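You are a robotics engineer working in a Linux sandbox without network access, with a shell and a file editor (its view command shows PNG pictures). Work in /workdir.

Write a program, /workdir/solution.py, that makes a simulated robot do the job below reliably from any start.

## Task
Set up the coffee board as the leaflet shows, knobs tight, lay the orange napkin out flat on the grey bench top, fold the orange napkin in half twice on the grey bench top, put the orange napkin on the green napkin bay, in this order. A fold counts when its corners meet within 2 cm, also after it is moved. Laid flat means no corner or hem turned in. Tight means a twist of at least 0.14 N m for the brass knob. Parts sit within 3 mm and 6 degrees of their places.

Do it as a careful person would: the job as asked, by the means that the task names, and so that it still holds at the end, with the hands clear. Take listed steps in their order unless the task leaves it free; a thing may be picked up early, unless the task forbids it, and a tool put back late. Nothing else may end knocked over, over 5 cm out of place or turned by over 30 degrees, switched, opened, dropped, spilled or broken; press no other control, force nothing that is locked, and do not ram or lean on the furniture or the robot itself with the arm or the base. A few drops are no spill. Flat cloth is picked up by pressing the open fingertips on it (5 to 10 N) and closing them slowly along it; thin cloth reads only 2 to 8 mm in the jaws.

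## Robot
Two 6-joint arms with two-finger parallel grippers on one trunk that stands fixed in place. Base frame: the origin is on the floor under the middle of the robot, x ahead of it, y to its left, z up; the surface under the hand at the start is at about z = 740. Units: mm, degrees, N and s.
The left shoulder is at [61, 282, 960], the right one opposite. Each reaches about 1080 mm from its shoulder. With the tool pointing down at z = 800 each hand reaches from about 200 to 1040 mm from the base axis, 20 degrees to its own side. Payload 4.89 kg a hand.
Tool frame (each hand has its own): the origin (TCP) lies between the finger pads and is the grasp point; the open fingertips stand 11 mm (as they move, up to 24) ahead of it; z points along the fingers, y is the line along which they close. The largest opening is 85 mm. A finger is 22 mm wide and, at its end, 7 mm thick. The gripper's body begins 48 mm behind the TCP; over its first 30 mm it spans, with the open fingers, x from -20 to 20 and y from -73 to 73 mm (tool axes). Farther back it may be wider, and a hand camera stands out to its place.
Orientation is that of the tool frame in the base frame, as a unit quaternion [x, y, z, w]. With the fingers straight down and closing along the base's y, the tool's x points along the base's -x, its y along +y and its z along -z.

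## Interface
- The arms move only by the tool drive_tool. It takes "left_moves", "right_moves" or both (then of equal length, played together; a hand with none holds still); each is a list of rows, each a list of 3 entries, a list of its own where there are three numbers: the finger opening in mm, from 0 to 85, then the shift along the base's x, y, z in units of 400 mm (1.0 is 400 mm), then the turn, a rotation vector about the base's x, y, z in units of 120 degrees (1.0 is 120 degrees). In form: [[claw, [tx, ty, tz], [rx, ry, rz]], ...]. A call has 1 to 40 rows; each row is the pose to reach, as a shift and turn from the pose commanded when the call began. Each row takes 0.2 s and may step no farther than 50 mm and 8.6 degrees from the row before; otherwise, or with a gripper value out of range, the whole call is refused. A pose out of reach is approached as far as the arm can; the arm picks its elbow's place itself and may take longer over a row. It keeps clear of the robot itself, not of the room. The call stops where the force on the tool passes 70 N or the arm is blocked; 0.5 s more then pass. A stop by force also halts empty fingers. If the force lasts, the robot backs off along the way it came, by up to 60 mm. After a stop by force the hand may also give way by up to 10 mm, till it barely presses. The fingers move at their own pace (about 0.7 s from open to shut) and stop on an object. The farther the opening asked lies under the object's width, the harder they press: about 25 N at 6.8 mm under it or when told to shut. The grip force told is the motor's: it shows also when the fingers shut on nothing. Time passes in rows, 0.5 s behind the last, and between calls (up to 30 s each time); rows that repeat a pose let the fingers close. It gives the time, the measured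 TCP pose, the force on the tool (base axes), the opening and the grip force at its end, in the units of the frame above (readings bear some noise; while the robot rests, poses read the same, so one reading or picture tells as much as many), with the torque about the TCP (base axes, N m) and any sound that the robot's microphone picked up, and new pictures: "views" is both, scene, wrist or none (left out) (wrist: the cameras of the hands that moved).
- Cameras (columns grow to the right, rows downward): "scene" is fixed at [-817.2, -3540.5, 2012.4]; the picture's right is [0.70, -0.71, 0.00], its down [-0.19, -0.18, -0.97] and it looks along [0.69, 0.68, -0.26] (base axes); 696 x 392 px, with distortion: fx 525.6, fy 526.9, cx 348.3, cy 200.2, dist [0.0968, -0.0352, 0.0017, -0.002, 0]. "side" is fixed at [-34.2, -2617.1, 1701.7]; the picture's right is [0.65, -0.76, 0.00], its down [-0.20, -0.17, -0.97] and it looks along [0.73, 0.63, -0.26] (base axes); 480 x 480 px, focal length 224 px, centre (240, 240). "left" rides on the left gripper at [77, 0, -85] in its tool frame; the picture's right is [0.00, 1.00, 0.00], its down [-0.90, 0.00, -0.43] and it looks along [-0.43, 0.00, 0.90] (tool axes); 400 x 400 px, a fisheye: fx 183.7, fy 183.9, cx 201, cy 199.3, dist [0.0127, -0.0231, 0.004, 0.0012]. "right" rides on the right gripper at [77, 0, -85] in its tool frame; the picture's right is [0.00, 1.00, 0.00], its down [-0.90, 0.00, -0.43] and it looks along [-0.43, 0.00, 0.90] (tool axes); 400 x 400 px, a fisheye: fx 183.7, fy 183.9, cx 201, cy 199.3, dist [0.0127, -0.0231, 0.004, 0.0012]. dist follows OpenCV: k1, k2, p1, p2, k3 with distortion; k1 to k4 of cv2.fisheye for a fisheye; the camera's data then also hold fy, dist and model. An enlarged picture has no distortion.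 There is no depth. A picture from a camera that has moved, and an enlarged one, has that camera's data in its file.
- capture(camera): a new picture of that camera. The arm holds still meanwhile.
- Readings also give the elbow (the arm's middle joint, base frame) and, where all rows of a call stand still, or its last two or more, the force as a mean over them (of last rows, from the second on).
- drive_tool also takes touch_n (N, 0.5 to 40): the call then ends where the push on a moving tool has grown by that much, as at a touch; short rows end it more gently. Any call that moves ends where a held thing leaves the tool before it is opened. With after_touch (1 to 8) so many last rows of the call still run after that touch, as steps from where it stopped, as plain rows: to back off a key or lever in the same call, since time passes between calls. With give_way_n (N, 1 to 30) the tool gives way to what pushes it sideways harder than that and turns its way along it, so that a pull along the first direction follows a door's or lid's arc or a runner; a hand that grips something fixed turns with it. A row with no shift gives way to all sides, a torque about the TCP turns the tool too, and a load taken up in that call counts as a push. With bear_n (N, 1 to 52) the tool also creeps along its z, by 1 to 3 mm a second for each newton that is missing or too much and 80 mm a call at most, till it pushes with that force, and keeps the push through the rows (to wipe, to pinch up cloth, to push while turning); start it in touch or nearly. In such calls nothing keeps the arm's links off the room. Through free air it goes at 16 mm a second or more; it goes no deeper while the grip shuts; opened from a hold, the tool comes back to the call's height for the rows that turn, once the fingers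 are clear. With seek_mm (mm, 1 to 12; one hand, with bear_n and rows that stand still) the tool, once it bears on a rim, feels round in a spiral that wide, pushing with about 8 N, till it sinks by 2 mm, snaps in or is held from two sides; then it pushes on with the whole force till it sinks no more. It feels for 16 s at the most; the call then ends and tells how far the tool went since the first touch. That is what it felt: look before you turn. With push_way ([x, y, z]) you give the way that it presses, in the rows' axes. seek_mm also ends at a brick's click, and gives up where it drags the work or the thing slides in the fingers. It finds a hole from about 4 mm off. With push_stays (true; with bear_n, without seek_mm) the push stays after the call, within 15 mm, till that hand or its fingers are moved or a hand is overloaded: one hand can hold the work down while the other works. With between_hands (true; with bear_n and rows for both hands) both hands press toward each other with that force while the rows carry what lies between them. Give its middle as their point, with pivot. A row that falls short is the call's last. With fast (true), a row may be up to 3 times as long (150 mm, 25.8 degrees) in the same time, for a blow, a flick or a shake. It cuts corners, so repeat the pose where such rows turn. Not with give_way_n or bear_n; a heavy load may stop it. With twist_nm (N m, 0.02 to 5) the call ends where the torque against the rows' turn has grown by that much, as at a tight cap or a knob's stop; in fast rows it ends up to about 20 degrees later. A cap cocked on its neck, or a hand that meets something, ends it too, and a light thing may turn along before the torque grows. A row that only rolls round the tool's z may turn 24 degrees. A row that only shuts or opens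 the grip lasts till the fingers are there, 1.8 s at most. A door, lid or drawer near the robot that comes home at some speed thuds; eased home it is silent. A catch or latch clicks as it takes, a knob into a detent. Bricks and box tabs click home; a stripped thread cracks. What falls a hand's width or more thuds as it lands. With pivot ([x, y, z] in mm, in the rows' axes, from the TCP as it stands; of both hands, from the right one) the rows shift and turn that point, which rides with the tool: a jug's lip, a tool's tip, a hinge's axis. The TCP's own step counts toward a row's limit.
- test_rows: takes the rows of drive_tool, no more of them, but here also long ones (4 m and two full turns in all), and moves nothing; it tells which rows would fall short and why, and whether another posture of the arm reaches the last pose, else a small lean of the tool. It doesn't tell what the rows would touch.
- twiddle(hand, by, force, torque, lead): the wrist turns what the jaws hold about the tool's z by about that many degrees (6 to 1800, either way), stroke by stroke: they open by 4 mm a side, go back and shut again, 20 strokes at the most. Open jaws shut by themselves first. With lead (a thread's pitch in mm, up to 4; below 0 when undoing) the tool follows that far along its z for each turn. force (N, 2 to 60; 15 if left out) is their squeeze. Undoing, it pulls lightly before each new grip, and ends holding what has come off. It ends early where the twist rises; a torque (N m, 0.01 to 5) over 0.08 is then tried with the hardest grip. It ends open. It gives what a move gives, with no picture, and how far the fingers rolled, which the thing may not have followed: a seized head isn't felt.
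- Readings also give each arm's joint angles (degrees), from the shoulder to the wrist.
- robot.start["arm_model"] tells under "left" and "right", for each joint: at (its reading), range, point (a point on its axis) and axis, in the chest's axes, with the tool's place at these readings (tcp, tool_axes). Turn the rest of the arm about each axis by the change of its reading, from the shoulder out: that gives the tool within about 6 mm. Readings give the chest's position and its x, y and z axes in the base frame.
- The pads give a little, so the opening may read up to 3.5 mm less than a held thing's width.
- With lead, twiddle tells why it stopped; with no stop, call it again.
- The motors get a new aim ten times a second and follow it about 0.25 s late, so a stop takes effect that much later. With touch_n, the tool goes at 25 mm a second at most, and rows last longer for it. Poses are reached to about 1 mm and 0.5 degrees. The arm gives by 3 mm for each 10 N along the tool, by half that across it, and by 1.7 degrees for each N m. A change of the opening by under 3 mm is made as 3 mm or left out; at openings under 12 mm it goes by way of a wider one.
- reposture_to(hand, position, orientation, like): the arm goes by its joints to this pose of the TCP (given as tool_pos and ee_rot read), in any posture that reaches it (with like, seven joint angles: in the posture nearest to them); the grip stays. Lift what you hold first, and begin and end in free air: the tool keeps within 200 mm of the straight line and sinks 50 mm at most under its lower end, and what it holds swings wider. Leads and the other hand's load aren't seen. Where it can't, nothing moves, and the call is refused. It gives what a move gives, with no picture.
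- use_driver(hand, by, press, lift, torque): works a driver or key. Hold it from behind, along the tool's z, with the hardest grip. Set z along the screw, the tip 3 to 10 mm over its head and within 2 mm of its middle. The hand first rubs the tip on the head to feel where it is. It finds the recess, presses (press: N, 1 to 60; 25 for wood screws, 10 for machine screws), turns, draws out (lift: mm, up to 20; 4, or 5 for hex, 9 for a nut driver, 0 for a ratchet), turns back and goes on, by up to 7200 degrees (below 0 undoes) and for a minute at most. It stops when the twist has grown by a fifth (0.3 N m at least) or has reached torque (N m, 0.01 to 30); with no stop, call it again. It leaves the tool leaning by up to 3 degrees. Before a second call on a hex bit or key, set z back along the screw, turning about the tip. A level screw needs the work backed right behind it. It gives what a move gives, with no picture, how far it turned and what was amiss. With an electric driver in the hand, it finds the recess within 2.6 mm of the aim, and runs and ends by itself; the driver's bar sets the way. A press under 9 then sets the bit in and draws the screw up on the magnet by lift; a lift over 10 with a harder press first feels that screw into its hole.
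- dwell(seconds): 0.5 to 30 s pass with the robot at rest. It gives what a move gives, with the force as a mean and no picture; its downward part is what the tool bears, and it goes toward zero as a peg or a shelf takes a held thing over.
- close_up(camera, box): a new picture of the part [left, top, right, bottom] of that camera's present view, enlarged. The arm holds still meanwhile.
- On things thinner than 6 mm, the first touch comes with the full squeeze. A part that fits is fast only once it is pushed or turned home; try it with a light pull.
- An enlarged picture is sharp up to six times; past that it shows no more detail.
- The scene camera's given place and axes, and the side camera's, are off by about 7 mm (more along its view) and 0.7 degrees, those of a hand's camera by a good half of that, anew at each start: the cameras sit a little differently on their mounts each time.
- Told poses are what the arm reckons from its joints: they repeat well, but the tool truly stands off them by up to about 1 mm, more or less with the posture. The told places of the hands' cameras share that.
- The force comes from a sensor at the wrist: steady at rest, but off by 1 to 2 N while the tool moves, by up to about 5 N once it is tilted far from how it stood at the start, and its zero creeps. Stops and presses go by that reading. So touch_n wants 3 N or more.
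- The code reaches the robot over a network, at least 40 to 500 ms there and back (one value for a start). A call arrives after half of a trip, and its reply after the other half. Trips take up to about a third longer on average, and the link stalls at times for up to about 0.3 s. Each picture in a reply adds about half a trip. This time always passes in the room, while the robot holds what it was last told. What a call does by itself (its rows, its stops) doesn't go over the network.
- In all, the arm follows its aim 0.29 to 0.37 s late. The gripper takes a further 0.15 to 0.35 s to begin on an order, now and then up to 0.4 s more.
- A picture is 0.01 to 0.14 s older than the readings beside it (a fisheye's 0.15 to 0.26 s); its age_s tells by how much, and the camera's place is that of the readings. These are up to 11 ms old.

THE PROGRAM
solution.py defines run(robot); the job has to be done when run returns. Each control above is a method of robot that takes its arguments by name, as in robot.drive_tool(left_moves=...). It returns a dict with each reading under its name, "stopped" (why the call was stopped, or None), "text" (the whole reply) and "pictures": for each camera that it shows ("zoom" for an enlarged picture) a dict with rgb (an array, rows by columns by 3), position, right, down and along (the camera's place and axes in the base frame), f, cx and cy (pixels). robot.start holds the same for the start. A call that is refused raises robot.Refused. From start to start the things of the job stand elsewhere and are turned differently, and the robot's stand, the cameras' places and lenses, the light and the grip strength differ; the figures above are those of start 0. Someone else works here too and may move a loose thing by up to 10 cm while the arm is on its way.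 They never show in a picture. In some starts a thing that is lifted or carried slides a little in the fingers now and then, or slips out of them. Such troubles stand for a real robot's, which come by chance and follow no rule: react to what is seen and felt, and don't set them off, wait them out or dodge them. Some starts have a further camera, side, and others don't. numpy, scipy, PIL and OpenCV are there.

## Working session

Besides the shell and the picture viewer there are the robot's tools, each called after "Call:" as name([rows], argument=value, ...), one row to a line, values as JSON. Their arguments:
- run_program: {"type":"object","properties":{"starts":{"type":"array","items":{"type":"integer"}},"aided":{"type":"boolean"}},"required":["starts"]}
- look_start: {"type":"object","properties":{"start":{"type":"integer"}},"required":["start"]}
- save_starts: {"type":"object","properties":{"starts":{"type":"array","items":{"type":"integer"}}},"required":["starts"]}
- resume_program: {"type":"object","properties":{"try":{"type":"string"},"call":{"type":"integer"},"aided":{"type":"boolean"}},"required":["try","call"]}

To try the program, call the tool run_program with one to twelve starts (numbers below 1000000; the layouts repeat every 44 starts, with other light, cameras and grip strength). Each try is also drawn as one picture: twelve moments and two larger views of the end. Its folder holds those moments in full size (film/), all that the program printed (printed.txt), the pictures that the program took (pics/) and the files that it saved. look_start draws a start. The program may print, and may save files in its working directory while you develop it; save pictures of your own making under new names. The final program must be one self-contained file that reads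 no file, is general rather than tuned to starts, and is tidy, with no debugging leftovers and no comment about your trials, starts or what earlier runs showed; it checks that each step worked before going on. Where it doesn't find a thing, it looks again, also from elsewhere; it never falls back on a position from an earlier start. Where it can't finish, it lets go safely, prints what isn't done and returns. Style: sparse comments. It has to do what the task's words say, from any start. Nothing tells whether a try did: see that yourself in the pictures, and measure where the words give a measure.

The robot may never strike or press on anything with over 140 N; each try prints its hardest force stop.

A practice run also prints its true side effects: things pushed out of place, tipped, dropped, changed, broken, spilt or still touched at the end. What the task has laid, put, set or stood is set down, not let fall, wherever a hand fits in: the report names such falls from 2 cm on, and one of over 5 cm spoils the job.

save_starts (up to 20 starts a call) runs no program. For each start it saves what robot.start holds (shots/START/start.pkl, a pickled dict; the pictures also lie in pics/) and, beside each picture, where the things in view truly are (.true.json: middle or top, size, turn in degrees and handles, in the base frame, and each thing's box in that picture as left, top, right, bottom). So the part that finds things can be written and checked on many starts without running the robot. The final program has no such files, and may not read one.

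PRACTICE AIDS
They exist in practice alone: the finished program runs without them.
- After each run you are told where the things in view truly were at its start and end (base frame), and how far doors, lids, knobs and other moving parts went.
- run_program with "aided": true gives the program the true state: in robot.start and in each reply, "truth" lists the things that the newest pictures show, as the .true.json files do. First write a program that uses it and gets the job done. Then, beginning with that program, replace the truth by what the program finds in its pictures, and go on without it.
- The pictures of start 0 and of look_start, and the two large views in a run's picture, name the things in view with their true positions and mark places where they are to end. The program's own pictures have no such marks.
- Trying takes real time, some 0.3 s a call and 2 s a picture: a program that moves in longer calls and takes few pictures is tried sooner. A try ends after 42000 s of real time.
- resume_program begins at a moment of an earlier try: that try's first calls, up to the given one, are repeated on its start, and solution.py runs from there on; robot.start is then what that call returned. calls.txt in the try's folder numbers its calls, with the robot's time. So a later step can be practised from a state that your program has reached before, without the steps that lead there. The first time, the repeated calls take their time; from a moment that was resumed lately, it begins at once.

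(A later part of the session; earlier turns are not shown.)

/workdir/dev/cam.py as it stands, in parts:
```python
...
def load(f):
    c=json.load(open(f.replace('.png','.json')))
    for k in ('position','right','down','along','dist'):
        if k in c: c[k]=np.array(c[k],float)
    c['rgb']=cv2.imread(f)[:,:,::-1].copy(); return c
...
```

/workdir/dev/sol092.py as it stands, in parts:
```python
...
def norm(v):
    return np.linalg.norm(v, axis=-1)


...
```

Call:
run_program(starts=[162,163,164,165,166,167,168,169,170,171,172,173])

```text
start 162: the program ran to its end; ended at 2903 s after 1085 calls; force stops 0; side effects: none; picture: runs/092_start162/film.png
truly, at the start (base frame, mm): coffee board middle [692.0, 470.0, 753.0], turned -87.0 degrees; stand bridge middle [747.0, 130.0, 745.0], turned 111.0 degrees; coffee dripper middle [475.0, 383.0, 771.0], turned -90.0 degrees; stand post middle [875.0, -25.0, 811.0], turned -108.0 degrees; stand post middle [858.0, -78.0, 811.0], turned -108.0 degrees; mesh filter middle [503.0, 486.0, 762.0], turned -86.0 degrees; enamel mug middle [507.0, 576.0, 770.0], turned -89.0 degrees; sugar pot middle [556.0, 749.0, 760.0], turned -111.0 degrees; milk pot middle [581.0, 216.0, 767.0], turned 28.0 degrees; small water glass middle [474.0, 105.0, 771.0], turned -116.0 degrees; sugar pot lid middle [643.0, 743.0, 752.0], turned -33.0 degrees; brass knob middle [778.0, -36.0, 748.0], turned 96.0 degrees; brass knob middle [717.0, -68.0, 748.0], turned -49.0 degrees; orange napkin middle [590.0, 62.0, 754.0], its own corners [[681.0, 166.0, 743.0], [679.0, 96.0, 741.0], [477.0, 5.0, 750.0], [578.0, 81.0, 783.0]], 31% lying open; grey bench top top [780.0, 250.0, 740.0], turned -90.0 degrees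; green napkin bay top [687.0, 567.0, 748.0], turned -87.0 degrees
truly, at the end (base frame, mm): coffee board middle [691.0, 469.0, 753.0], turned -87.0 degrees; stand bridge middle [745.0, 379.0, 863.0], turned 93.0 degrees; coffee dripper middle [745.0, 379.0, 887.0], turned -132.0 degrees; stand post middle [741.0, 436.0, 813.0], turned -89.0 degrees; stand post middle [747.0, 321.0, 813.0], turned -89.0 degrees; mesh filter middle [744.0, 380.0, 898.0], turned -158.0 degrees; enamel mug middle [733.0, 378.0, 778.0], turned -84.0 degrees; sugar pot middle [635.0, 435.0, 768.0], turned -151.0 degrees; milk pot middle [638.0, 370.0, 775.0], turned 47.0 degrees; small water glass middle [641.0, 308.0, 779.0], turned -39.0 degrees; sugar pot lid middle [635.0, 435.0, 793.0], turned -104.0 degrees; brass knob middle [741.0, 436.0, 876.0], turned 53.0 degrees; brass knob middle [747.0, 321.0, 876.0], turned -3.0 degrees; orange napkin middle [684.0, 560.0, 754.0], its own corners [[644.0, 631.0, 752.0], [629.0, 622.0, 757.0], [631.0, 627.0, 759.0], [635.0, 630.0, 749.0]], 24% lying open; grey bench top top [780.0, 250.0, 740.0], turned -90.0 degrees; green napkin bay top [686.0, 567.0, 748.0], turned -87.0 degrees

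start 163: the program ran to its end; ended at 1524 s after 584 calls; force stops 0; side effects: none; picture: runs/092_start163/film.png
truly, at the start (base frame, mm): coffee board middle [695.0, 392.0, 753.0], turned -92.0 degrees; stand bridge middle [764.0, 85.0, 745.0], turned -80.0 degrees; coffee dripper middle [500.0, 316.0, 771.0], turned -9.0 degrees; stand post middle [881.0, 72.0, 811.0], turned -75.0 degrees; stand post middle [896.0, 18.0, 811.0], turned -75.0 degrees; mesh filter middle [520.0, 425.0, 762.0], turned -90.0 degrees; enamel mug middle [486.0, 519.0, 770.0], turned -96.0 degrees; sugar pot middle [451.0, 639.0, 760.0], turned 113.0 degrees; milk pot middle [467.0, 220.0, 767.0], turned -78.0 degrees; small water glass middle [541.0, 123.0, 771.0], turned -169.0 degrees; sugar pot lid middle [575.0, 737.0, 752.0], turned -42.0 degrees; brass knob middle [757.0, -144.0, 748.0], turned -88.0 degrees; brass knob middle [969.0, 18.0, 748.0], turned 94.0 degrees; orange napkin middle [611.0, -23.0, 753.0], its own corners [[698.0, 76.0, 741.0], [699.0, 11.0, 741.0], [503.0, -94.0, 741.0], [579.0, -13.0, 762.0]], 31% lying open; grey bench top top [780.0, 200.0, 740.0], turned -90.0 degrees; green napkin bay top [698.0, 490.0, 748.0], turned -92.0 degrees
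truly, at the end (base frame, mm): coffee board middle [694.0, 392.0, 753.0], turned -92.0 degrees; stand bridge middle [739.0, 298.0, 863.0], turned 88.0 degrees; coffee dripper middle [739.0, 298.0, 887.0], turned -26.0 degrees; stand post middle [741.0, 355.0, 813.0], turned -4.0 degrees; stand post middle [737.0, 240.0, 813.0], turned -95.0 degrees; mesh filter middle [738.0, 298.0, 898.0], turned -77.0 degrees; enamel mug middle [728.0, 298.0, 778.0], turned -93.0 degrees; sugar pot middle [635.0, 363.0, 768.0], turned 66.0 degrees; milk pot middle [632.0, 299.0, 775.0], turned -34.0 degrees; small water glass middle [630.0, 236.0, 779.0], turned 159.0 degrees; sugar pot lid middle [635.0, 363.0, 793.0], turned -118.0 degrees; brass knob middle [741.0, 355.0, 876.0], turned -116.0 degrees; brass knob middle [737.0, 240.0, 876.0], turned 166.0 degrees; orange napkin middle [700.0, 484.0, 751.0], its own corners [[645.0, 555.0, 750.0], [644.0, 555.0, 758.0], [643.0, 552.0, 758.0], [644.0, 555.0, 749.0]], 26% lying open; grey bench top top [780.0, 200.0, 740.0], turned -90.0 degrees; green napkin bay top [698.0, 490.0, 748.0], turned -92.0 degrees

start 164: the program ran to its end; ended at 1893 s after 731 calls; force stops 0; side effects: none; picture: runs/092_start164/film.png
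truly, at the start (base frame, mm): coffee board middle [717.0, 242.0, 753.0], turned -91.0 degrees; stand bridge middle [771.0, -56.0, 745.0], turned -120.0 degrees; coffee dripper middle [543.0, 180.0, 771.0], turned -87.0 degrees; stand post middle [712.0, -216.0, 811.0], turned -61.0 degrees; stand post middle [740.0, -265.0, 811.0], turned -61.0 degrees; mesh filter middle [519.0, 284.0, 762.0], turned -95.0 degrees; enamel mug middle [537.0, 395.0, 770.0], turned -96.0 degrees; sugar pot middle [601.0, 518.0, 760.0], turned 65.0 degrees; milk pot middle [569.0, 74.0, 767.0], turned 124.0 degrees; small water glass middle [457.0, 193.0, 771.0], turned 8.0 degrees; sugar pot lid middle [515.0, 517.0, 752.0], turned -105.0 degrees; brass knob middle [655.0, -375.0, 748.0], turned 48.0 degrees; brass knob middle [907.0, -191.0, 748.0], turned -153.0 degrees; orange napkin middle [545.0, -96.0, 754.0], its own corners [[610.0, 13.0, 741.0], [625.0, -52.0, 741.0], [458.0, -182.0, 774.0], [515.0, -114.0, 751.0]], 30% lying open; grey bench top top [780.0, 50.0, 740.0], turned -90.0 degrees; green napkin bay top [718.0, 340.0, 748.0], turned -91.0 degrees
truly, at the end (base frame, mm): coffee board middle [718.0, 242.0, 753.0], turned -90.0 degrees; stand bridge middle [766.0, 150.0, 863.0], turned -91.0 degrees; coffee dripper middle [766.0, 150.0, 887.0], turned -42.0 degrees; stand post middle [766.0, 207.0, 813.0], turned -2.0 degrees; stand post middle [765.0, 92.0, 813.0], turned -93.0 degrees; mesh filter middle [765.0, 149.0, 898.0], turned -65.0 degrees; enamel mug middle [755.0, 150.0, 778.0], turned -91.0 degrees; sugar pot middle [659.0, 212.0, 768.0], turned 32.0 degrees; milk pot middle [660.0, 147.0, 775.0], turned -131.0 degrees; small water glass middle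 [659.0, 85.0, 779.0], turned 74.0 degrees; sugar pot lid middle [659.0, 212.0, 793.0], turned -179.0 degrees; brass knob middle [765.0, 92.0, 876.0], turned 74.0 degrees; brass knob middle [766.0, 207.0, 876.0], turned -129.0 degrees; orange napkin middle [716.0, 339.0, 751.0], its own corners [[659.0, 405.0, 750.0], [654.0, 408.0, 749.0], [651.0, 401.0, 749.0], [658.0, 404.0, 756.0]], 26% lying open; grey bench top top [780.0, 50.0, 740.0], turned -90.0 degrees; green napkin bay top [718.0, 340.0, 748.0], turned -90.0 degrees

start 165: the program ran to its end; ended at 2215 s after 970 calls; force stops 0; side effects: none; picture: runs/092_start165/film.png
truly, at the start (base frame, mm): coffee board middle [717.0, 220.0, 753.0], turned -92.0 degrees; stand bridge middle [760.0, -75.0, 745.0], turned -104.0 degrees; coffee dripper middle [544.0, 167.0, 771.0], turned -166.0 degrees; stand post middle [882.0, -116.0, 811.0], turned -68.0 degrees; stand post middle [903.0, -168.0, 811.0], turned -68.0 degrees; mesh filter middle [487.0, 283.0, 762.0], turned -79.0 degrees; enamel mug middle [516.0, 402.0, 770.0], turned -154.0 degrees; sugar pot middle [616.0, 470.0, 760.0], turned -46.0 degrees; milk pot middle [456.0, 127.0, 767.0], turned -27.0 degrees; small water glass middle [509.0, 24.0, 771.0], turned 23.0 degrees; sugar pot lid middle [509.0, 597.0, 752.0], turned 20.0 degrees; brass knob middle [870.0, -314.0, 748.0], turned -109.0 degrees; brass knob middle [663.0, -319.0, 748.0], turned 105.0 degrees; orange napkin middle [619.0, -87.0, 757.0], its own corners [[711.0, -1.0, 744.0], [705.0, -42.0, 741.0], [513.0, -157.0, 743.0], [602.0, -47.0, 780.0]], 27% lying open; grey bench top top [780.0, 50.0, 740.0], turned -90.0 degrees; green napkin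 bay top [720.0, 318.0, 748.0], turned -92.0 degrees
truly, at the end (base frame, mm): coffee board middle [717.0, 220.0, 753.0], turned -92.0 degrees; stand bridge middle [762.0, 125.0, 863.0], turned -91.0 degrees; coffee dripper middle [762.0, 125.0, 887.0], turned -168.0 degrees; stand post middle [764.0, 183.0, 813.0], turned -4.0 degrees; stand post middle [760.0, 68.0, 813.0], turned -94.0 degrees; mesh filter middle [763.0, 126.0, 898.0], turned 9.0 degrees; enamel mug middle [752.0, 126.0, 778.0], turned -92.0 degrees; sugar pot middle [658.0, 189.0, 768.0], turned -32.0 degrees; milk pot middle [656.0, 125.0, 775.0], turned 31.0 degrees; small water glass middle [655.0, 63.0, 779.0], turned 97.0 degrees; sugar pot lid middle [658.0, 189.0, 793.0], turned -57.0 degrees; brass knob middle [760.0, 68.0, 876.0], turned -120.0 degrees; brass knob middle [764.0, 183.0, 876.0], turned 91.0 degrees; orange napkin middle [719.0, 318.0, 751.0], its own corners [[663.0, 380.0, 756.0], [660.0, 383.0, 759.0], [666.0, 383.0, 759.0], [665.0, 386.0, 760.0]], 26% lying open; grey bench top top [780.0, 50.0, 740.0], turned -90.0 degrees; green napkin bay top [720.0, 318.0, 748.0], turned -92.0 degrees

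start 166: the program ran to its end; ended at 1286 s after 517 calls; force stops 0; side effects: none; picture: runs/092_start166/film.png
truly, at the start (base frame, mm): coffee board middle [690.0, 350.0, 753.0], turned -92.0 degrees; stand bridge middle [756.0, 14.0, 745.0], turned -64.0 degrees; coffee dripper middle [512.0, 205.0, 771.0], turned -98.0 degrees; stand post middle [903.0, -43.0, 811.0], turned -116.0 degrees; stand post middle [878.0, -94.0, 811.0], turned -116.0 degrees; mesh filter middle [501.0, 375.0, 762.0], turned -28.0 degrees; enamel mug middle [710.0, 672.0, 770.0], turned 129.0 degrees; sugar pot middle [487.0, 485.0, 760.0], turned 163.0 degrees; milk pot middle [619.0, 108.0, 767.0], turned -13.0 degrees; small water glass middle [499.0, 104.0, 771.0], turned -134.0 degrees; sugar pot lid middle [542.0, 728.0, 752.0], turned 93.0 degrees; brass knob middle [875.0, -194.0, 748.0], turned 154.0 degrees; brass knob middle [755.0, -241.0, 748.0], turned 88.0 degrees; orange napkin middle [602.0, -32.0, 752.0], its own corners [[685.0, 72.0, 741.0], [678.0, -5.0, 741.0], [496.0, -99.0, 748.0], [587.0, -19.0, 765.0]], 29% lying open; grey bench top top [780.0, 150.0, 740.0], turned -90.0 degrees; green napkin bay top [694.0, 448.0, 748.0], turned -92.0 degrees
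truly, at the end (base frame, mm): coffee board middle [690.0, 351.0, 753.0], turned -92.0 degrees; stand bridge middle [735.0, 257.0, 863.0], turned 88.0 degrees; coffee dripper middle [734.0, 256.0, 887.0], turned -145.0 degrees; stand post middle [737.0, 314.0, 813.0], turned -94.0 degrees; stand post middle [732.0, 199.0, 813.0], turned -95.0 degrees; mesh filter middle [735.0, 255.0, 898.0], turned -33.0 degrees; enamel mug middle [724.0, 257.0, 778.0], turned -92.0 degrees; sugar pot middle [632.0, 321.0, 768.0], turned 117.0 degrees; milk pot middle [628.0, 257.0, 775.0], turned 104.0 degrees; small water glass middle [626.0, 195.0, 779.0], turned -46.0 degrees; sugar pot lid middle [632.0, 321.0, 793.0], turned 16.0 degrees; brass knob middle [737.0, 314.0, 876.0], turned 78.0 degrees; brass knob middle [732.0, 199.0, 876.0], turned 67.0 degrees; orange napkin middle [693.0, 447.0, 751.0], its own corners [[636.0, 510.0, 754.0], [634.0, 514.0, 750.0], [636.0, 514.0, 750.0], [634.0, 516.0, 749.0]], 26% lying open; grey bench top top [780.0, 150.0, 740.0], turned -90.0 degrees; green napkin bay top [694.0, 449.0, 748.0], turned -92.0 degrees

start 167: the program ran to its end; ended at 2487 s after 983 calls; force stops 0; side effects: none; picture: runs/092_start167/film.png
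truly, at the start (base frame, mm): coffee board middle [722.0, 315.0, 753.0], turned -91.0 degrees; stand bridge middle [787.0, 24.0, 745.0], turned -92.0 degrees; coffee dripper middle [511.0, 215.0, 771.0], turned -75.0 degrees; stand post middle [672.0, -160.0, 811.0], turned -91.0 degrees; stand post middle [671.0, -216.0, 811.0], turned -91.0 degrees; mesh filter middle [551.0, 330.0, 762.0], turned -65.0 degrees; enamel mug middle [558.0, 442.0, 770.0], turned -88.0 degrees; sugar pot middle [459.0, 434.0, 760.0], turned -87.0 degrees; milk pot middle [469.0, 95.0, 767.0], turned 89.0 degrees; small water glass middle [565.0, 35.0, 771.0], turned -169.0 degrees; sugar pot lid middle [648.0, 627.0, 752.0], turned 39.0 degrees; brass knob middle [756.0, -176.0, 748.0], turned 166.0 degrees; brass knob middle [750.0, -271.0, 748.0], turned 48.0 degrees; orange napkin middle [556.0, -93.0, 754.0], its own corners [[666.0, -11.0, 741.0], [650.0, -83.0, 741.0], [461.0, -105.0, 755.0], [532.0, -99.0, 768.0]], 30% lying open; grey bench top top [780.0, 100.0, 740.0], turned -90.0 degrees; green napkin bay top [724.0, 413.0, 748.0], turned -91.0 degrees
truly, at the end (base frame, mm): coffee board middle [722.0, 314.0, 753.0], turned -91.0 degrees; stand bridge middle [769.0, 221.0, 863.0], turned -91.0 degrees; coffee dripper middle [769.0, 220.0, 887.0], turned -107.0 degrees; stand post middle [769.0, 278.0, 813.0], turned 178.0 degrees; stand post middle [767.0, 163.0, 813.0], turned -94.0 degrees; mesh filter middle [769.0, 221.0, 898.0], turned -69.0 degrees; enamel mug middle [758.0, 221.0, 778.0], turned -92.0 degrees; sugar pot middle [664.0, 283.0, 768.0], turned -133.0 degrees; milk pot middle [662.0, 218.0, 775.0], turned 132.0 degrees; small water glass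 middle [661.0, 157.0, 779.0], turned -37.0 degrees; sugar pot lid middle [664.0, 283.0, 793.0], turned -52.0 degrees; brass knob middle [767.0, 163.0, 876.0], turned -150.0 degrees; brass knob middle [769.0, 278.0, 876.0], turned 64.0 degrees; orange napkin middle [725.0, 413.0, 752.0], its own corners [[666.0, 478.0, 765.0], [669.0, 482.0, 753.0], [667.0, 480.0, 751.0], [658.0, 474.0, 749.0]], 27% lying open; grey bench top top [780.0, 100.0, 740.0], turned -90.0 degrees; green napkin bay top [724.0, 412.0, 748.0], turned -91.0 degrees

start 168: the program ran to its end; ended at 1446 s after 586 calls; force stops 0; side effects: none; picture: runs/092_start168/film.png
truly, at the start (base frame, mm): coffee board middle [763.0, 410.0, 753.0], turned -89.0 degrees; stand bridge middle [807.0, 79.0, 745.0], turned 78.0 degrees; coffee dripper middle [521.0, 276.0, 771.0], turned 72.0 degrees; stand post middle [730.0, -39.0, 811.0], turned -88.0 degrees; stand post middle [732.0, -95.0, 811.0], turned -88.0 degrees; mesh filter middle [562.0, 378.0, 762.0], turned -93.0 degrees; enamel mug middle [595.0, 523.0, 770.0], turned -80.0 degrees; sugar pot middle [567.0, 747.0, 760.0], turned -131.0 degrees; milk pot middle [523.0, 107.0, 767.0], turned -158.0 degrees; small water glass middle [621.0, 248.0, 771.0], turned -99.0 degrees; sugar pot lid middle [522.0, 667.0, 752.0], turned -23.0 degrees; brass knob middle [605.0, -137.0, 748.0], turned -154.0 degrees; brass knob middle [723.0, -238.0, 748.0], turned 74.0 degrees; orange napkin middle [640.0, 12.0, 754.0], its own corners [[731.0, 116.0, 743.0], [729.0, 46.0, 741.0], [527.0, -45.0, 750.0], [628.0, 31.0, 783.0]], 31% lying open; grey bench top top [830.0, 200.0, 740.0], turned -90.0 degrees; green napkin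 bay top [762.0, 508.0, 748.0], turned -89.0 degrees
truly, at the end (base frame, mm): coffee board middle [763.0, 410.0, 753.0], turned -89.0 degrees; stand bridge middle [812.0, 319.0, 863.0], turned -89.0 degrees; coffee dripper middle [812.0, 319.0, 887.0], turned 43.0 degrees; stand post middle [811.0, 376.0, 813.0], turned 0.0 degrees; stand post middle [813.0, 261.0, 813.0], turned -91.0 degrees; mesh filter middle [811.0, 318.0, 898.0], turned -92.0 degrees; enamel mug middle [801.0, 318.0, 778.0], turned -91.0 degrees; sugar pot middle [705.0, 378.0, 768.0], turned 154.0 degrees; milk pot middle [705.0, 314.0, 775.0], turned -97.0 degrees; small water glass middle [707.0, 251.0, 779.0], turned -53.0 degrees; sugar pot lid middle [705.0, 378.0, 793.0], turned -97.0 degrees; brass knob middle [813.0, 261.0, 876.0], turned -57.0 degrees; brass knob middle [811.0, 376.0, 876.0], turned 68.0 degrees; orange napkin middle [763.0, 508.0, 751.0], its own corners [[701.0, 574.0, 749.0], [703.0, 573.0, 750.0], [706.0, 576.0, 750.0], [705.0, 574.0, 751.0]], 26% lying open; grey bench top top [830.0, 200.0, 740.0], turned -90.0 degrees; green napkin bay top [762.0, 508.0, 748.0], turned -89.0 degrees

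start 169: the program ran to its end; ended at 1153 s after 385 calls; force stops 0; side effects: cof dripper broken; picture: runs/092_start169/film.png
truly, at the start (base frame, mm): coffee board middle [750.0, 401.0, 753.0], turned -87.0 degrees; stand bridge middle [844.0, 113.0, 745.0], turned -94.0 degrees; coffee dripper middle [560.0, 374.0, 771.0], turned -83.0 degrees; stand post middle [840.0, -2.0, 811.0], turned -104.0 degrees; stand post middle [827.0, -56.0, 811.0], turned -104.0 degrees; mesh filter middle [556.0, 490.0, 762.0], turned -102.0 degrees; enamel mug middle [540.0, 609.0, 770.0], turned -97.0 degrees; sugar pot middle [586.0, 777.0, 760.0], turned 126.0 degrees; milk pot middle [586.0, 253.0, 767.0], turned 35.0 degrees; small water glass middle [531.0, 154.0, 771.0], turned -169.0 degrees; sugar pot lid middle [514.0, 693.0, 752.0], turned -26.0 degrees; brass knob middle [1020.0, -31.0, 748.0], turned 45.0 degrees; brass knob middle [631.0, -95.0, 748.0], turned -108.0 degrees; orange napkin middle [592.0, 21.0, 755.0], its own corners [[701.0, 96.0, 741.0], [691.0, 30.0, 741.0], [493.0, -3.0, 741.0], [573.0, 29.0, 759.0]], 29% lying open; grey bench top top [830.0, 250.0, 740.0], turned -90.0 degrees; green napkin bay top [746.0, 498.0, 748.0], turned -87.0 degrees
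truly, at the end (base frame, mm): coffee board middle [751.0, 401.0, 753.0], turned -87.0 degrees; stand bridge middle [804.0, 311.0, 863.0], turned 93.0 degrees; coffee dripper middle [-6013.0, -3378.0, -60003.0], turned -41.0 degrees; stand post middle [800.0, 369.0, 813.0], turned -178.0 degrees; stand post middle [806.0, 254.0, 813.0], turned -89.0 degrees; mesh filter middle [556.0, 490.0, 762.0], turned -102.0 degrees; enamel mug middle [793.0, 311.0, 778.0], turned -87.0 degrees; sugar pot middle [586.0, 777.0, 760.0], turned 126.0 degrees; milk pot middle [586.0, 253.0, 767.0], turned 35.0 degrees; small water glass middle [531.0, 154.0, 771.0], turned -169.0 degrees; brass knob middle [800.0, 369.0, 876.0], turned -4.0 degrees; brass knob middle [806.0, 254.0, 876.0], turned -87.0 degrees; orange napkin middle [592.0, 21.0, 755.0], its own corners [[701.0, 96.0, 741.0], [691.0, 30.0, 741.0], [493.0, -3.0, 741.0], [573.0, 29.0, 759.0]], 29% lying open; grey bench top top [830.0, 250.0, 740.0], turned -90.0 degrees; green napkin bay top [746.0, 499.0, 748.0], turned -87.0 degrees
Not done: setting up the coffee board, laying the napkin flat, folding it twice and putting it on its bay (the dripper is not to be found on the bench).

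start 170: the program ran to its end; ended at 2906 s after 1094 calls; force stops 0; side effects: none; picture: runs/092_start170/film.png
truly, at the start (base frame, mm): coffee board middle [696.0, 295.0, 753.0], turned -91.0 degrees; stand bridge middle [589.0, -301.0, 745.0], turned 12.0 degrees; coffee dripper middle [605.0, 31.0, 771.0], turned 4.0 degrees; stand post middle [801.0, -232.0, 811.0], turned -126.0 degrees; stand post middle [769.0, -277.0, 811.0], turned -126.0 degrees; mesh filter middle [524.0, 272.0, 762.0], turned -80.0 degrees; enamel mug middle [467.0, 404.0, 770.0], turned -81.0 degrees; sugar pot middle [621.0, 539.0, 760.0], turned -92.0 degrees; milk pot middle [482.0, 126.0, 767.0], turned 178.0 degrees; small water glass middle [498.0, 25.0, 771.0], turned -172.0 degrees; sugar pot lid middle [496.0, 570.0, 752.0], turned 82.0 degrees; brass knob middle [894.0, -413.0, 748.0], turned 56.0 degrees; brass knob middle [651.0, -406.0, 748.0], turned 50.0 degrees; orange napkin middle [590.0, -138.0, 754.0], its own corners [[681.0, -34.0, 743.0], [679.0, -104.0, 741.0], [477.0, -195.0, 750.0], [578.0, -119.0, 783.0]], 31% lying open; grey bench top top [780.0, 50.0, 740.0], turned -90.0 degrees; green napkin bay top [697.0, 393.0, 748.0], turned -91.0 degrees
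truly, at the end (base frame, mm): coffee board middle [696.0, 296.0, 753.0], turned -91.0 degrees; stand bridge middle [743.0, 203.0, 863.0], turned 89.0 degrees; coffee dripper middle [743.0, 202.0, 887.0], turned 4.0 degrees; stand post middle [743.0, 260.0, 813.0], turned 178.0 degrees; stand post middle [742.0, 145.0, 813.0], turned 177.0 degrees; mesh filter middle [742.0, 203.0, 898.0], turned -21.0 degrees; enamel mug middle [732.0, 203.0, 778.0], turned -91.0 degrees; sugar pot middle [637.0, 264.0, 768.0], turned -49.0 degrees; milk pot middle [636.0, 200.0, 775.0], turned -108.0 degrees; small water glass middle [635.0, 138.0, 779.0], turned -113.0 degrees; sugar pot lid middle [637.0, 264.0, 793.0], turned 6.0 degrees; brass knob middle [743.0, 260.0, 876.0], turned -107.0 degrees; brass knob middle [742.0, 145.0, 876.0], turned 116.0 degrees; orange napkin middle [692.0, 390.0, 752.0], its own corners [[638.0, 458.0, 749.0], [633.0, 453.0, 752.0], [637.0, 458.0, 755.0], [636.0, 458.0, 752.0]], 25% lying open; grey bench top top [780.0, 50.0, 740.0], turned -90.0 degrees; green napkin bay top [697.0, 394.0, 748.0], turned -91.0 degrees

start 171: the program ran to its end; ended at 1423 s after 603 calls; force stops 0; side effects: none; picture: runs/092_start171/film.png
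truly, at the start (base frame, mm): coffee board middle [708.0, 427.0, 753.0], turned -90.0 degrees; stand bridge middle [797.0, 20.0, 745.0], turned -108.0 degrees; coffee dripper middle [535.0, 325.0, 771.0], turned 72.0 degrees; stand post middle [672.0, -66.0, 811.0], turned -105.0 degrees; stand post middle [658.0, -120.0, 811.0], turned -105.0 degrees; mesh filter middle [500.0, 431.0, 762.0], turned -11.0 degrees; enamel mug middle [514.0, 543.0, 770.0], turned -96.0 degrees; sugar pot middle [643.0, 696.0, 760.0], turned 5.0 degrees; milk pot middle [526.0, 189.0, 767.0], turned 5.0 degrees; small water glass middle [632.0, 156.0, 771.0], turned -40.0 degrees; sugar pot lid middle [563.0, 781.0, 752.0], turned -101.0 degrees; brass knob middle [749.0, -138.0, 748.0], turned 28.0 degrees; brass knob middle [859.0, -236.0, 748.0], turned -63.0 degrees; orange napkin middle [620.0, 7.0, 756.0], its own corners [[715.0, 91.0, 743.0], [711.0, 36.0, 744.0], [529.0, -48.0, 741.0], [516.0, 67.0, 741.0]], 34% lying open; grey bench top top [780.0, 200.0, 740.0], turned -90.0 degrees; green napkin bay top [709.0, 525.0, 748.0], turned -90.0 degrees
truly, at the end (base frame, mm): coffee board middle [709.0, 427.0, 753.0], turned -91.0 degrees; stand bridge middle [756.0, 334.0, 863.0], turned -91.0 degrees; coffee dripper middle [756.0, 334.0, 887.0], turned 116.0 degrees; stand post middle [756.0, 392.0, 813.0], turned 178.0 degrees; stand post middle [755.0, 277.0, 813.0], turned -93.0 degrees; mesh filter middle [756.0, 334.0, 898.0], turned 63.0 degrees; enamel mug middle [745.0, 335.0, 778.0], turned -90.0 degrees; sugar pot middle [651.0, 396.0, 768.0], turned 19.0 degrees; milk pot middle [649.0, 332.0, 775.0], turned 52.0 degrees; small water glass middle [649.0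, 269.0, 779.0], turned 80.0 degrees; sugar pot lid middle [651.0, 396.0, 793.0], turned -176.0 degrees; brass knob middle [756.0, 392.0, 876.0], turned 87.0 degrees; brass knob middle [755.0, 277.0, 876.0], turned -63.0 degrees; orange napkin middle [712.0, 519.0, 751.0], its own corners [[652.0, 584.0, 755.0], [652.0, 586.0, 755.0], [650.0, 582.0, 753.0], [653.0, 585.0, 757.0]], 26% lying open; grey bench top top [780.0, 200.0, 740.0], turned -90.0 degrees; green napkin bay top [710.0, 525.0, 748.0], turned -91.0 degrees

start 172: the program ran to its end; ended at 1953 s after 806 calls; force stops 0; side effects: none; picture: runs/092_start172/film.png
truly, at the start (base frame, mm): coffee board middle [720.0, 391.0, 753.0], turned -91.0 degrees; stand bridge middle [749.0, 81.0, 745.0], turned -104.0 degrees; coffee dripper middle [551.0, 312.0, 771.0], turned -99.0 degrees; stand post middle [725.0, -79.0, 811.0], turned -65.0 degrees; stand post middle [748.0, -129.0, 811.0], turned -65.0 degrees; mesh filter middle [555.0, 469.0, 762.0], turned -167.0 degrees; enamel mug middle [527.0, 582.0, 770.0], turned 103.0 degrees; sugar pot middle [458.0, 485.0, 760.0], turned 164.0 degrees; milk pot middle [476.0, 217.0, 767.0], turned -118.0 degrees; small water glass middle [563.0, 133.0, 771.0], turned 12.0 degrees; sugar pot lid middle [602.0, 710.0, 752.0], turned -28.0 degrees; brass knob middle [832.0, -249.0, 748.0], turned -159.0 degrees; brass knob middle [873.0, -71.0, 748.0], turned 15.0 degrees; orange napkin middle [573.0, 10.0, 756.0], its own corners [[678.0, 100.0, 741.0], [666.0, 16.0, 741.0], [508.0, 2.0, 741.0], [558.0, 19.0, 765.0]], 29% lying open; grey bench top top [780.0, 200.0, 740.0], turned -90.0 degrees; green napkin bay top [722.0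, 489.0, 748.0], turned -91.0 degrees
truly, at the end (base frame, mm): coffee board middle [720.0, 390.0, 753.0], turned -91.0 degrees; stand bridge middle [766.0, 298.0, 863.0], turned -91.0 degrees; coffee dripper middle [766.0, 298.0, 887.0], turned -116.0 degrees; stand post middle [767.0, 354.0, 813.0], turned -3.0 degrees; stand post middle [764.0, 239.0, 813.0], turned -94.0 degrees; mesh filter middle [766.0, 296.0, 898.0], turned 119.0 degrees; enamel mug middle [755.0, 297.0, 778.0], turned -89.0 degrees; sugar pot middle [661.0, 360.0, 768.0], turned 117.0 degrees; milk pot middle [660.0, 296.0, 775.0], turned -70.0 degrees; small water glass middle [658.0, 233.0, 779.0], turned 130.0 degrees; sugar pot lid middle [661.0, 360.0, 793.0], turned -105.0 degrees; brass knob middle [764.0, 239.0, 876.0], turned -149.0 degrees; brass knob middle [767.0, 354.0, 876.0], turned 112.0 degrees; orange napkin middle [712.0, 489.0, 752.0], its own corners [[649.0, 549.0, 754.0], [645.0, 550.0, 753.0], [647.0, 550.0, 753.0], [650.0, 552.0, 754.0]], 26% lying open; grey bench top top [780.0, 200.0, 740.0], turned -90.0 degrees; green napkin bay top [722.0, 488.0, 748.0], turned -91.0 degrees

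start 173: the program ran to its end; ended at 1637 s after 632 calls; force stops 0; side effects: none; picture: runs/092_start173/film.png
truly, at the start (base frame, mm): coffee board middle [704.0, 417.0, 753.0], turned -95.0 degrees; stand bridge middle [927.0, 9.0, 745.0], turned 135.0 degrees; coffee dripper middle [521.0, 376.0, 771.0], turned -92.0 degrees; stand post middle [726.0, 54.0, 811.0], turned -83.0 degrees; stand post middle [733.0, -2.0, 811.0], turned -83.0 degrees; mesh filter middle [510.0, 502.0, 762.0], turned 93.0 degrees; enamel mug middle [497.0, 612.0, 770.0], turned -91.0 degrees; sugar pot middle [627.0, 770.0, 760.0], turned -141.0 degrees; milk pot middle [534.0, 194.0, 767.0], turned -28.0 degrees; small water glass middle [521.0, 287.0, 771.0], turned 77.0 degrees; sugar pot lid middle [503.0, 770.0, 752.0], turned 102.0 degrees; brass knob middle [746.0, -114.0, 748.0], turned 136.0 degrees; brass knob middle [798.0, -8.0, 748.0], turned -112.0 degrees; orange napkin middle [602.0, 67.0, 756.0], its own corners [[685.0, 170.0, 741.0], [694.0, 106.0, 741.0], [497.0, -4.0, 749.0], [581.0, 95.0, 773.0]], 31% lying open; grey bench top top [780.0, 250.0, 740.0], turned -90.0 degrees; green napkin bay top [712.0, 515.0, 748.0], turned -95.0 degrees
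truly, at the end (base frame, mm): coffee board middle [704.0, 417.0, 753.0], turned -95.0 degrees; stand bridge middle [745.0, 321.0, 863.0], turned -95.0 degrees; coffee dripper middle [745.0, 322.0, 887.0], turned -36.0 degrees; stand post middle [749.0, 378.0, 813.0], turned -6.0 degrees; stand post middle [740.0, 264.0, 813.0], turned -97.0 degrees; mesh filter middle [744.0, 321.0, 898.0], turned 148.0 degrees; enamel mug middle [734.0, 322.0, 778.0], turned -95.0 degrees; sugar pot middle [643.0, 389.0, 768.0], turned 170.0 degrees; milk pot middle [638.0, 327.0, 775.0], turned -32.0 degrees; small water glass middle [634.0, 264.0, 779.0], turned 132.0 degrees; sugar pot lid middle [643.0, 389.0, 793.0], turned 22.0 degrees; brass knob middle [749.0, 378.0, 876.0], turned 158.0 degrees; brass knob middle [740.0, 264.0, 876.0], turned -122.0 degrees; orange napkin middle [720.0, 513.0, 751.0], its own corners [[659.0, 576.0, 749.0], [660.0, 581.0, 749.0], [660.0, 581.0, 751.0], [658.0, 579.0, 758.0]], 26% lying open; grey bench top top [780.0, 250.0, 740.0], turned -90.0 degrees; green napkin bay top [712.0, 515.0, 748.0], turned -95.0 degrees
```

```bash
cd /workdir && python3 - <<'E'
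import numpy as np
C={162:[[644.0, 631.0, 752.0], [629.0, 622.0, 757.0], [631.0, 627.0, 759.0], [635.0, 630.0, 749.0]],
163:[[645.0, 555.0, 750.0], [644.0, 555.0, 758.0], [643.0, 552.0, 758.0], [644.0, 555.0, 749.0]],
164:[[659.0, 405.0, 750.0], [654.0, 408.0, 749.0], [651.0, 401.0, 749.0], [658.0, 404.0, 756.0]],
165:[[663.0, 380.0, 756.0], [660.0, 383.0, 759.0], [666.0, 383.0, 759.0], [665.0, 386.0, 760.0]],
166:[[636.0, 510.0, 754.0], [634.0, 514.0, 750.0], [636.0, 514.0, 750.0], [634.0, 516.0, 749.0]],
167:[[666.0, 478.0, 765.0], [669.0, 482.0, 753.0], [667.0, 480.0, 751.0], [658.0, 474.0, 749.0]],
168:[[701.0, 574.0, 749.0], [703.0, 573.0, 750.0], [706.0, 576.0, 750.0], [705.0, 574.0, 751.0]],
170:[[638.0, 458.0, 749.0], [633.0, 453.0, 752.0], [637.0, 458.0, 755.0], [636.0, 458.0, 752.0]],
171:[[652.0, 584.0, 755.0], [652.0, 586.0, 755.0], [650.0, 582.0, 753.0], [653.0, 585.0, 757.0]],
172:[[649.0, 549.0, 754.0], [645.0, 550.0, 753.0], [647.0, 550.0, 753.0], [650.0, 552.0, 754.0]],
173:[[659.0, 576.0, 749.0], [660.0, 581.0, 749.0], [660.0, 581.0, 751.0], [658.0, 579.0, 758.0]]}
for k,c in C.items():
    c=np.array(c); print(k, round(np.linalg.norm(c[:,None]-c,axis=-1).max(),1))
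E
for i in $(seq 162 173); do echo $i $(cat runs/092_start$i/printed.txt); done
```

```text
162 18.2
163 9.5
164 10.3
165 7.5
166 8.1
167 18.3
168 5.5
170 7.7
171 5.8
172 5.5
173 9.5
162
163
164
165
166
167
168
169 Not done: setting up the coffee board, laying the napkin flat, folding it twice and putting it on its bay (the dripper is not to be found on the bench).
170
171
172
173
```

View /workdir/runs/092_start169/film.png

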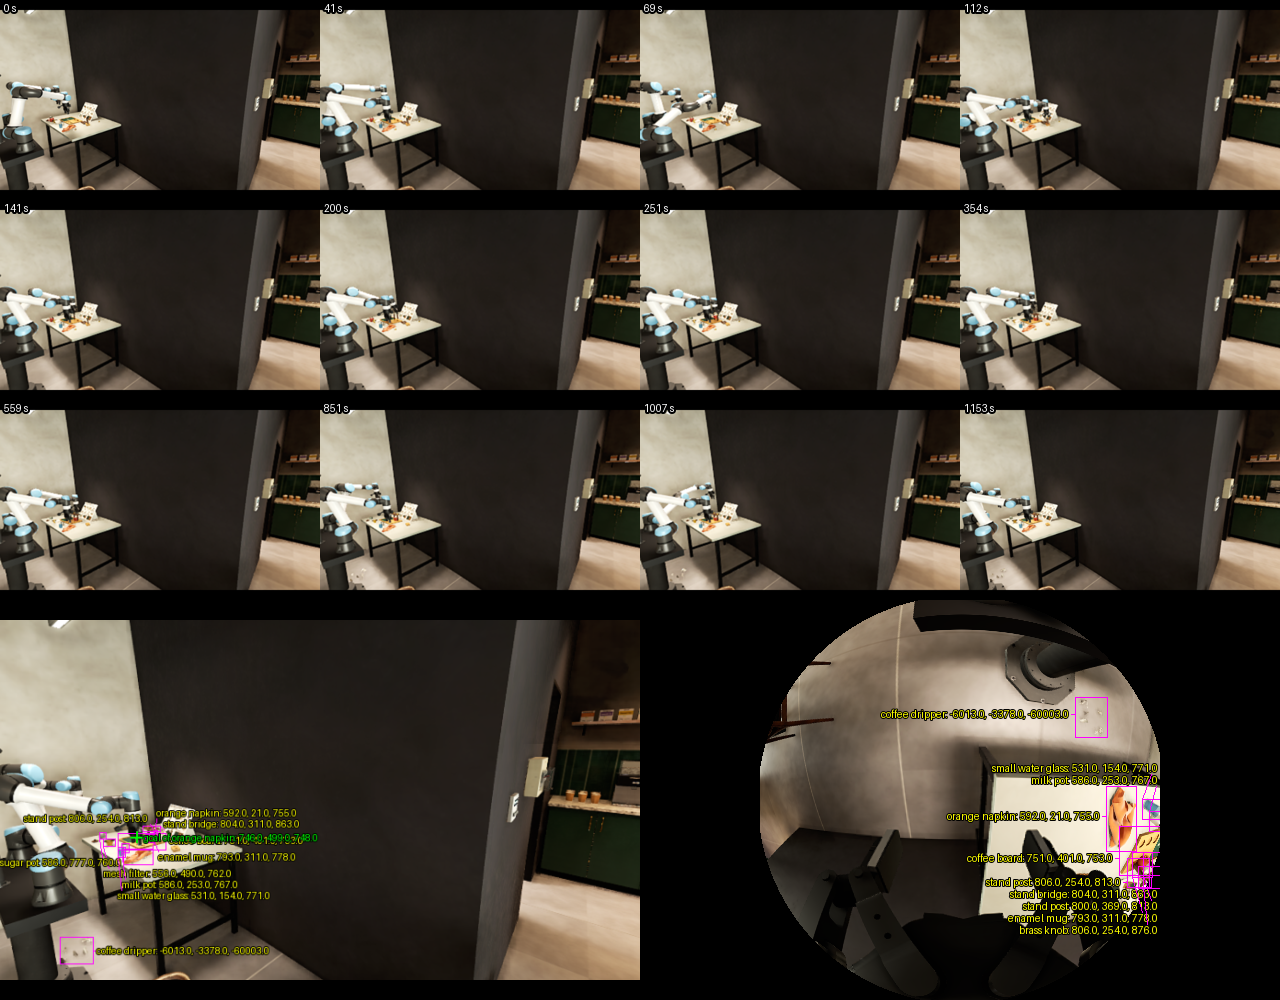

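```bash
cd /workdir && grep -n twiddle runs/092_start169/calls.txt | tail -3; N=$(grep -n twiddle runs/092_start169/calls.txt | tail -1 | cut -d: -f1); sed -n "$N,$((N+50))p" runs/092_start169/calls.txt | cut -c1-160; ls runs/092_start169 runs/092_start169/film; ls runs/092_start169/pics | grep png | tr '\n' ' ' | cut -c1-3000; cat dev/pv.py
```

```text
230:230 624.7 s twiddle
231:231 688.0 s twiddle
232:232 723.1 s twiddle
232 723.1 s twiddle
233 725.0 s drive_tool
234 727.8 s drive_tool
235 727.9 s close_up
236 728.0 s close_up
237 731.0 s drive_tool
238 731.1 s close_up
239 732.6 s drive_tool
240 734.4 s drive_tool
241 736.0 s drive_tool
242 737.4 s drive_tool
243 739.3 s drive_tool
244 740.9 s drive_tool
245 742.9 s drive_tool
246 745.7 s drive_tool
247 745.8 s capture
248 746.4 s capture
249 746.5 s close_up
250 752.9 s drive_tool
251 753.0 s close_up
252 759.5 s drive_tool
253 759.6 s close_up
254 766.4 s drive_tool
255 766.5 s close_up
256 773.0 s drive_tool
257 773.1 s close_up
258 779.7 s drive_tool
259 779.8 s close_up
260 786.6 s drive_tool
261 786.7 s close_up
262 793.5 s drive_tool
263 793.6 s close_up
264 800.4 s drive_tool
265 800.5 s capture
266 801.0 s capture
267 801.2 s close_up
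268 807.5 s drive_tool
269 807.6 s close_up
270 814.2 s drive_tool
271 814.3 s close_up
272 820.9 s drive_tool
273 821.0 s close_up
274 827.5 s drive_tool
275 827.6 s close_up
276 834.4 s drive_tool
277 834.5 s close_up
278 842.5 s drive_tool
279 842.6 s capture
280 843.1 s close_up
281 843.3 s close_up
282 843.6 s capture
runs/092_start169:
calls.txt
film
film.png
pics
printed.txt
solution.py

runs/092_start169/film:
00_0s.png
01_41s.png
02_69s.png
03_112s.png
04_141s.png
05_200s.png
06_251s.png
07_354s.png
08_559s.png
09_851s.png
10_1007s.png
11_1153s.png
000_left.png 000_right.png 000_scene.png 000_side.png 005_left.png 006_zoom.png 007_zoom.png 009_zoom.png 012_zoom.png 014_zoom.png 018_zoom.png 021_zoom.png 024_zoom.png 027_left.png 028_zoom.png 029_zoom.png 030_zoom.png 031_zoom.png 032_zoom.png 033_zoom.png 034_zoom.png 035_zoom.png 036_zoom.png 039_left.png 040_zoom.png 044_zoom.png 046_zoom.png 049_zoom.png 053_zoom.png 056_zoom.png 060_zoom.png 064_right.png 065_zoom.png 066_zoom.png 067_zoom.png 068_zoom.png 069_zoom.png 072_right.png 076_zoom.png 084_zoom.png 085_zoom.png 131_zoom.png 132_zoom.png 135_zoom.png 142_zoom.png 143_zoom.png 164_zoom.png 165_zoom.png 168_zoom.png 174_zoom.png 175_zoom.png 186_zoom.png 187_zoom.png 189_zoom.png 197_zoom.png 198_zoom.png 208_zoom.png 209_zoom.png 212_zoom.png 219_zoom.png 220_right.png 229_zoom.png 236_zoom.png 237_zoom.png 238_zoom.png 253_zoom.png 254_zoom.png 256_zoom.png 262_zoom.png 263_zoom.png 264_zoom.png 278_zoom.png 279_zoom.png 281_zoom.png 290_left.png 291_left.png 292_zoom.png 294_zoom.png 296_zoom.png 299_zoom.png 301_zoom.png 303_zoom.png 305_zoom.png 307_zoom.png 309_left.png 310_left.png 311_zoom.png 314_zoom.png 316_zoom.png 318_zoom.png 320_zoom.png 322_zoom.png 324_left.png 325_zoom.png 326_zoom.png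 327_left.png 328_zoom.png 331_zoom.png 333_zoom.png 335_zoom.png 337_zoom.png 339_zoom.png 341_zoom.png 343_zoom.png 346_zoom.png 349_right.png 350_zoom.png 351_right.png 352_zoom.png 354_zoom.png 356_zoom.png 358_zoom.png 360_zoom.png 362_zoom.png 366_left.png 367_left.png 368_zoom.png 370_zoom.png 372_zoom.png 374_zoom.png 376_zoom.png 378_zoom.png 380_zoom.png 383_left.png 384_left.png 385_zoom.png 387_zoom.png 389_zoom.png 391_zoom.png 393_zoom.png 395_zoom.png 398_right.png 399_right.png 400_zoom.png 403_zoom.png 405_zoom.png 407_zoom.png 409_zoom.png 411_zoom.png 413_right.png 414_zoom.png 415_right.png 416_zoom.png 418_zoom.png 420_zoom.png 423_right.png 424_right.png 425_zoom.png 427_zoom.png 429_zoom.png 431_zoom.png 
exec(open('/workdir/dev/lib.py').read())
def pv(run,k,white=None,width=85,mount=np.zeros(6)):
    f=glob.glob(f'/workdir/runs/{run}/pics/{k:03d}_*.png')[0]; d=json.load(open(f[:-4]+'.json')); d['rgb']=cv2.imread(f)[:,:,::-1]
    h=FH('left'); h.white=white; h.width=width; h.mount=mount
    A=np.column_stack([d[k] for k in('right','down','along')]); T=np.array([[0,1,0],[-.9,0,-.43],[-.43,0,.9]]).T
    h.rot=Rot.from_matrix(A@np.linalg.inv(T)); h.pos=np.array(d['position'])-h.rot.apply([77,0,-85]); v=View(d,h)
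    if 'zoom' in f: v.shows=lambda p:v.inside(v.project(p),4)
    if white is None:
        if 'zoom' in f: h.white=np.array([200,190,170.])
        else: balance(v)
    return v
def crops(run,P,lo=0,hi=9999,R=60):
    ims=[]; P=np.array(P,float)
    for f in sorted(glob.glob(f'/workdir/runs/{run}/pics/*.png')):
        k=int(os.path.basename(f).split('_')[0])
        if not lo<=k<=hi or k==0: continue
        v=pv(run,k,np.array([200,190,170.])); p=v.project(P)
        if v.inside(p,5):
            r=int(max(8,R*v.focal[0]/norm(v.eye-P))); im=cv2.getRectSubPix(bgr(v),(2*r,2*r),tuple(map(float,p))); im=cv2.resize(im,(200,200),interpolation=cv2.INTER_CUBIC)
            cv2.circle(im,(100,100),30,(0,255,0),1); cv2.putText(im,f'{k} {np.round(v.eye).astype(int)}',(2,14),0,.45,(255,255,255),2); cv2.putText(im,f'{k} {np.round(v.eye).astype(int)}',(2,14),0,.45,(255,0,0)); ims.append(im)
    return ims
```

```bash
cd /workdir && python3 - <<'E'
import cv2,numpy as np,json
ims=[]
for n in ['281_zoom','290_left','291_left','292_zoom','294_zoom','309_left']:
    im=cv2.imread(f'runs/092_start169/pics/{n}.png'); d=json.load(open(f'runs/092_start169/pics/{n}.json')); print(n,np.round(d['position']))
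    im=cv2.resize(im,(450,450)); cv2.putText(im,n,(5,20),0,.6,(0,0,255),2); ims.append(im)
cv2.imwrite('dev/m.png',np.vstack([np.hstack(ims[:3]),np.hstack(ims[3:])]))
E
```

```text
281_zoom [520. 441. 934.]
290_left [ 574.  366. 1164.]
291_left [ 574.  366. 1164.]
292_zoom [ 574.  366. 1164.]
294_zoom [ 574.  366. 1164.]
309_left [ 616.  361. 1159.]
```

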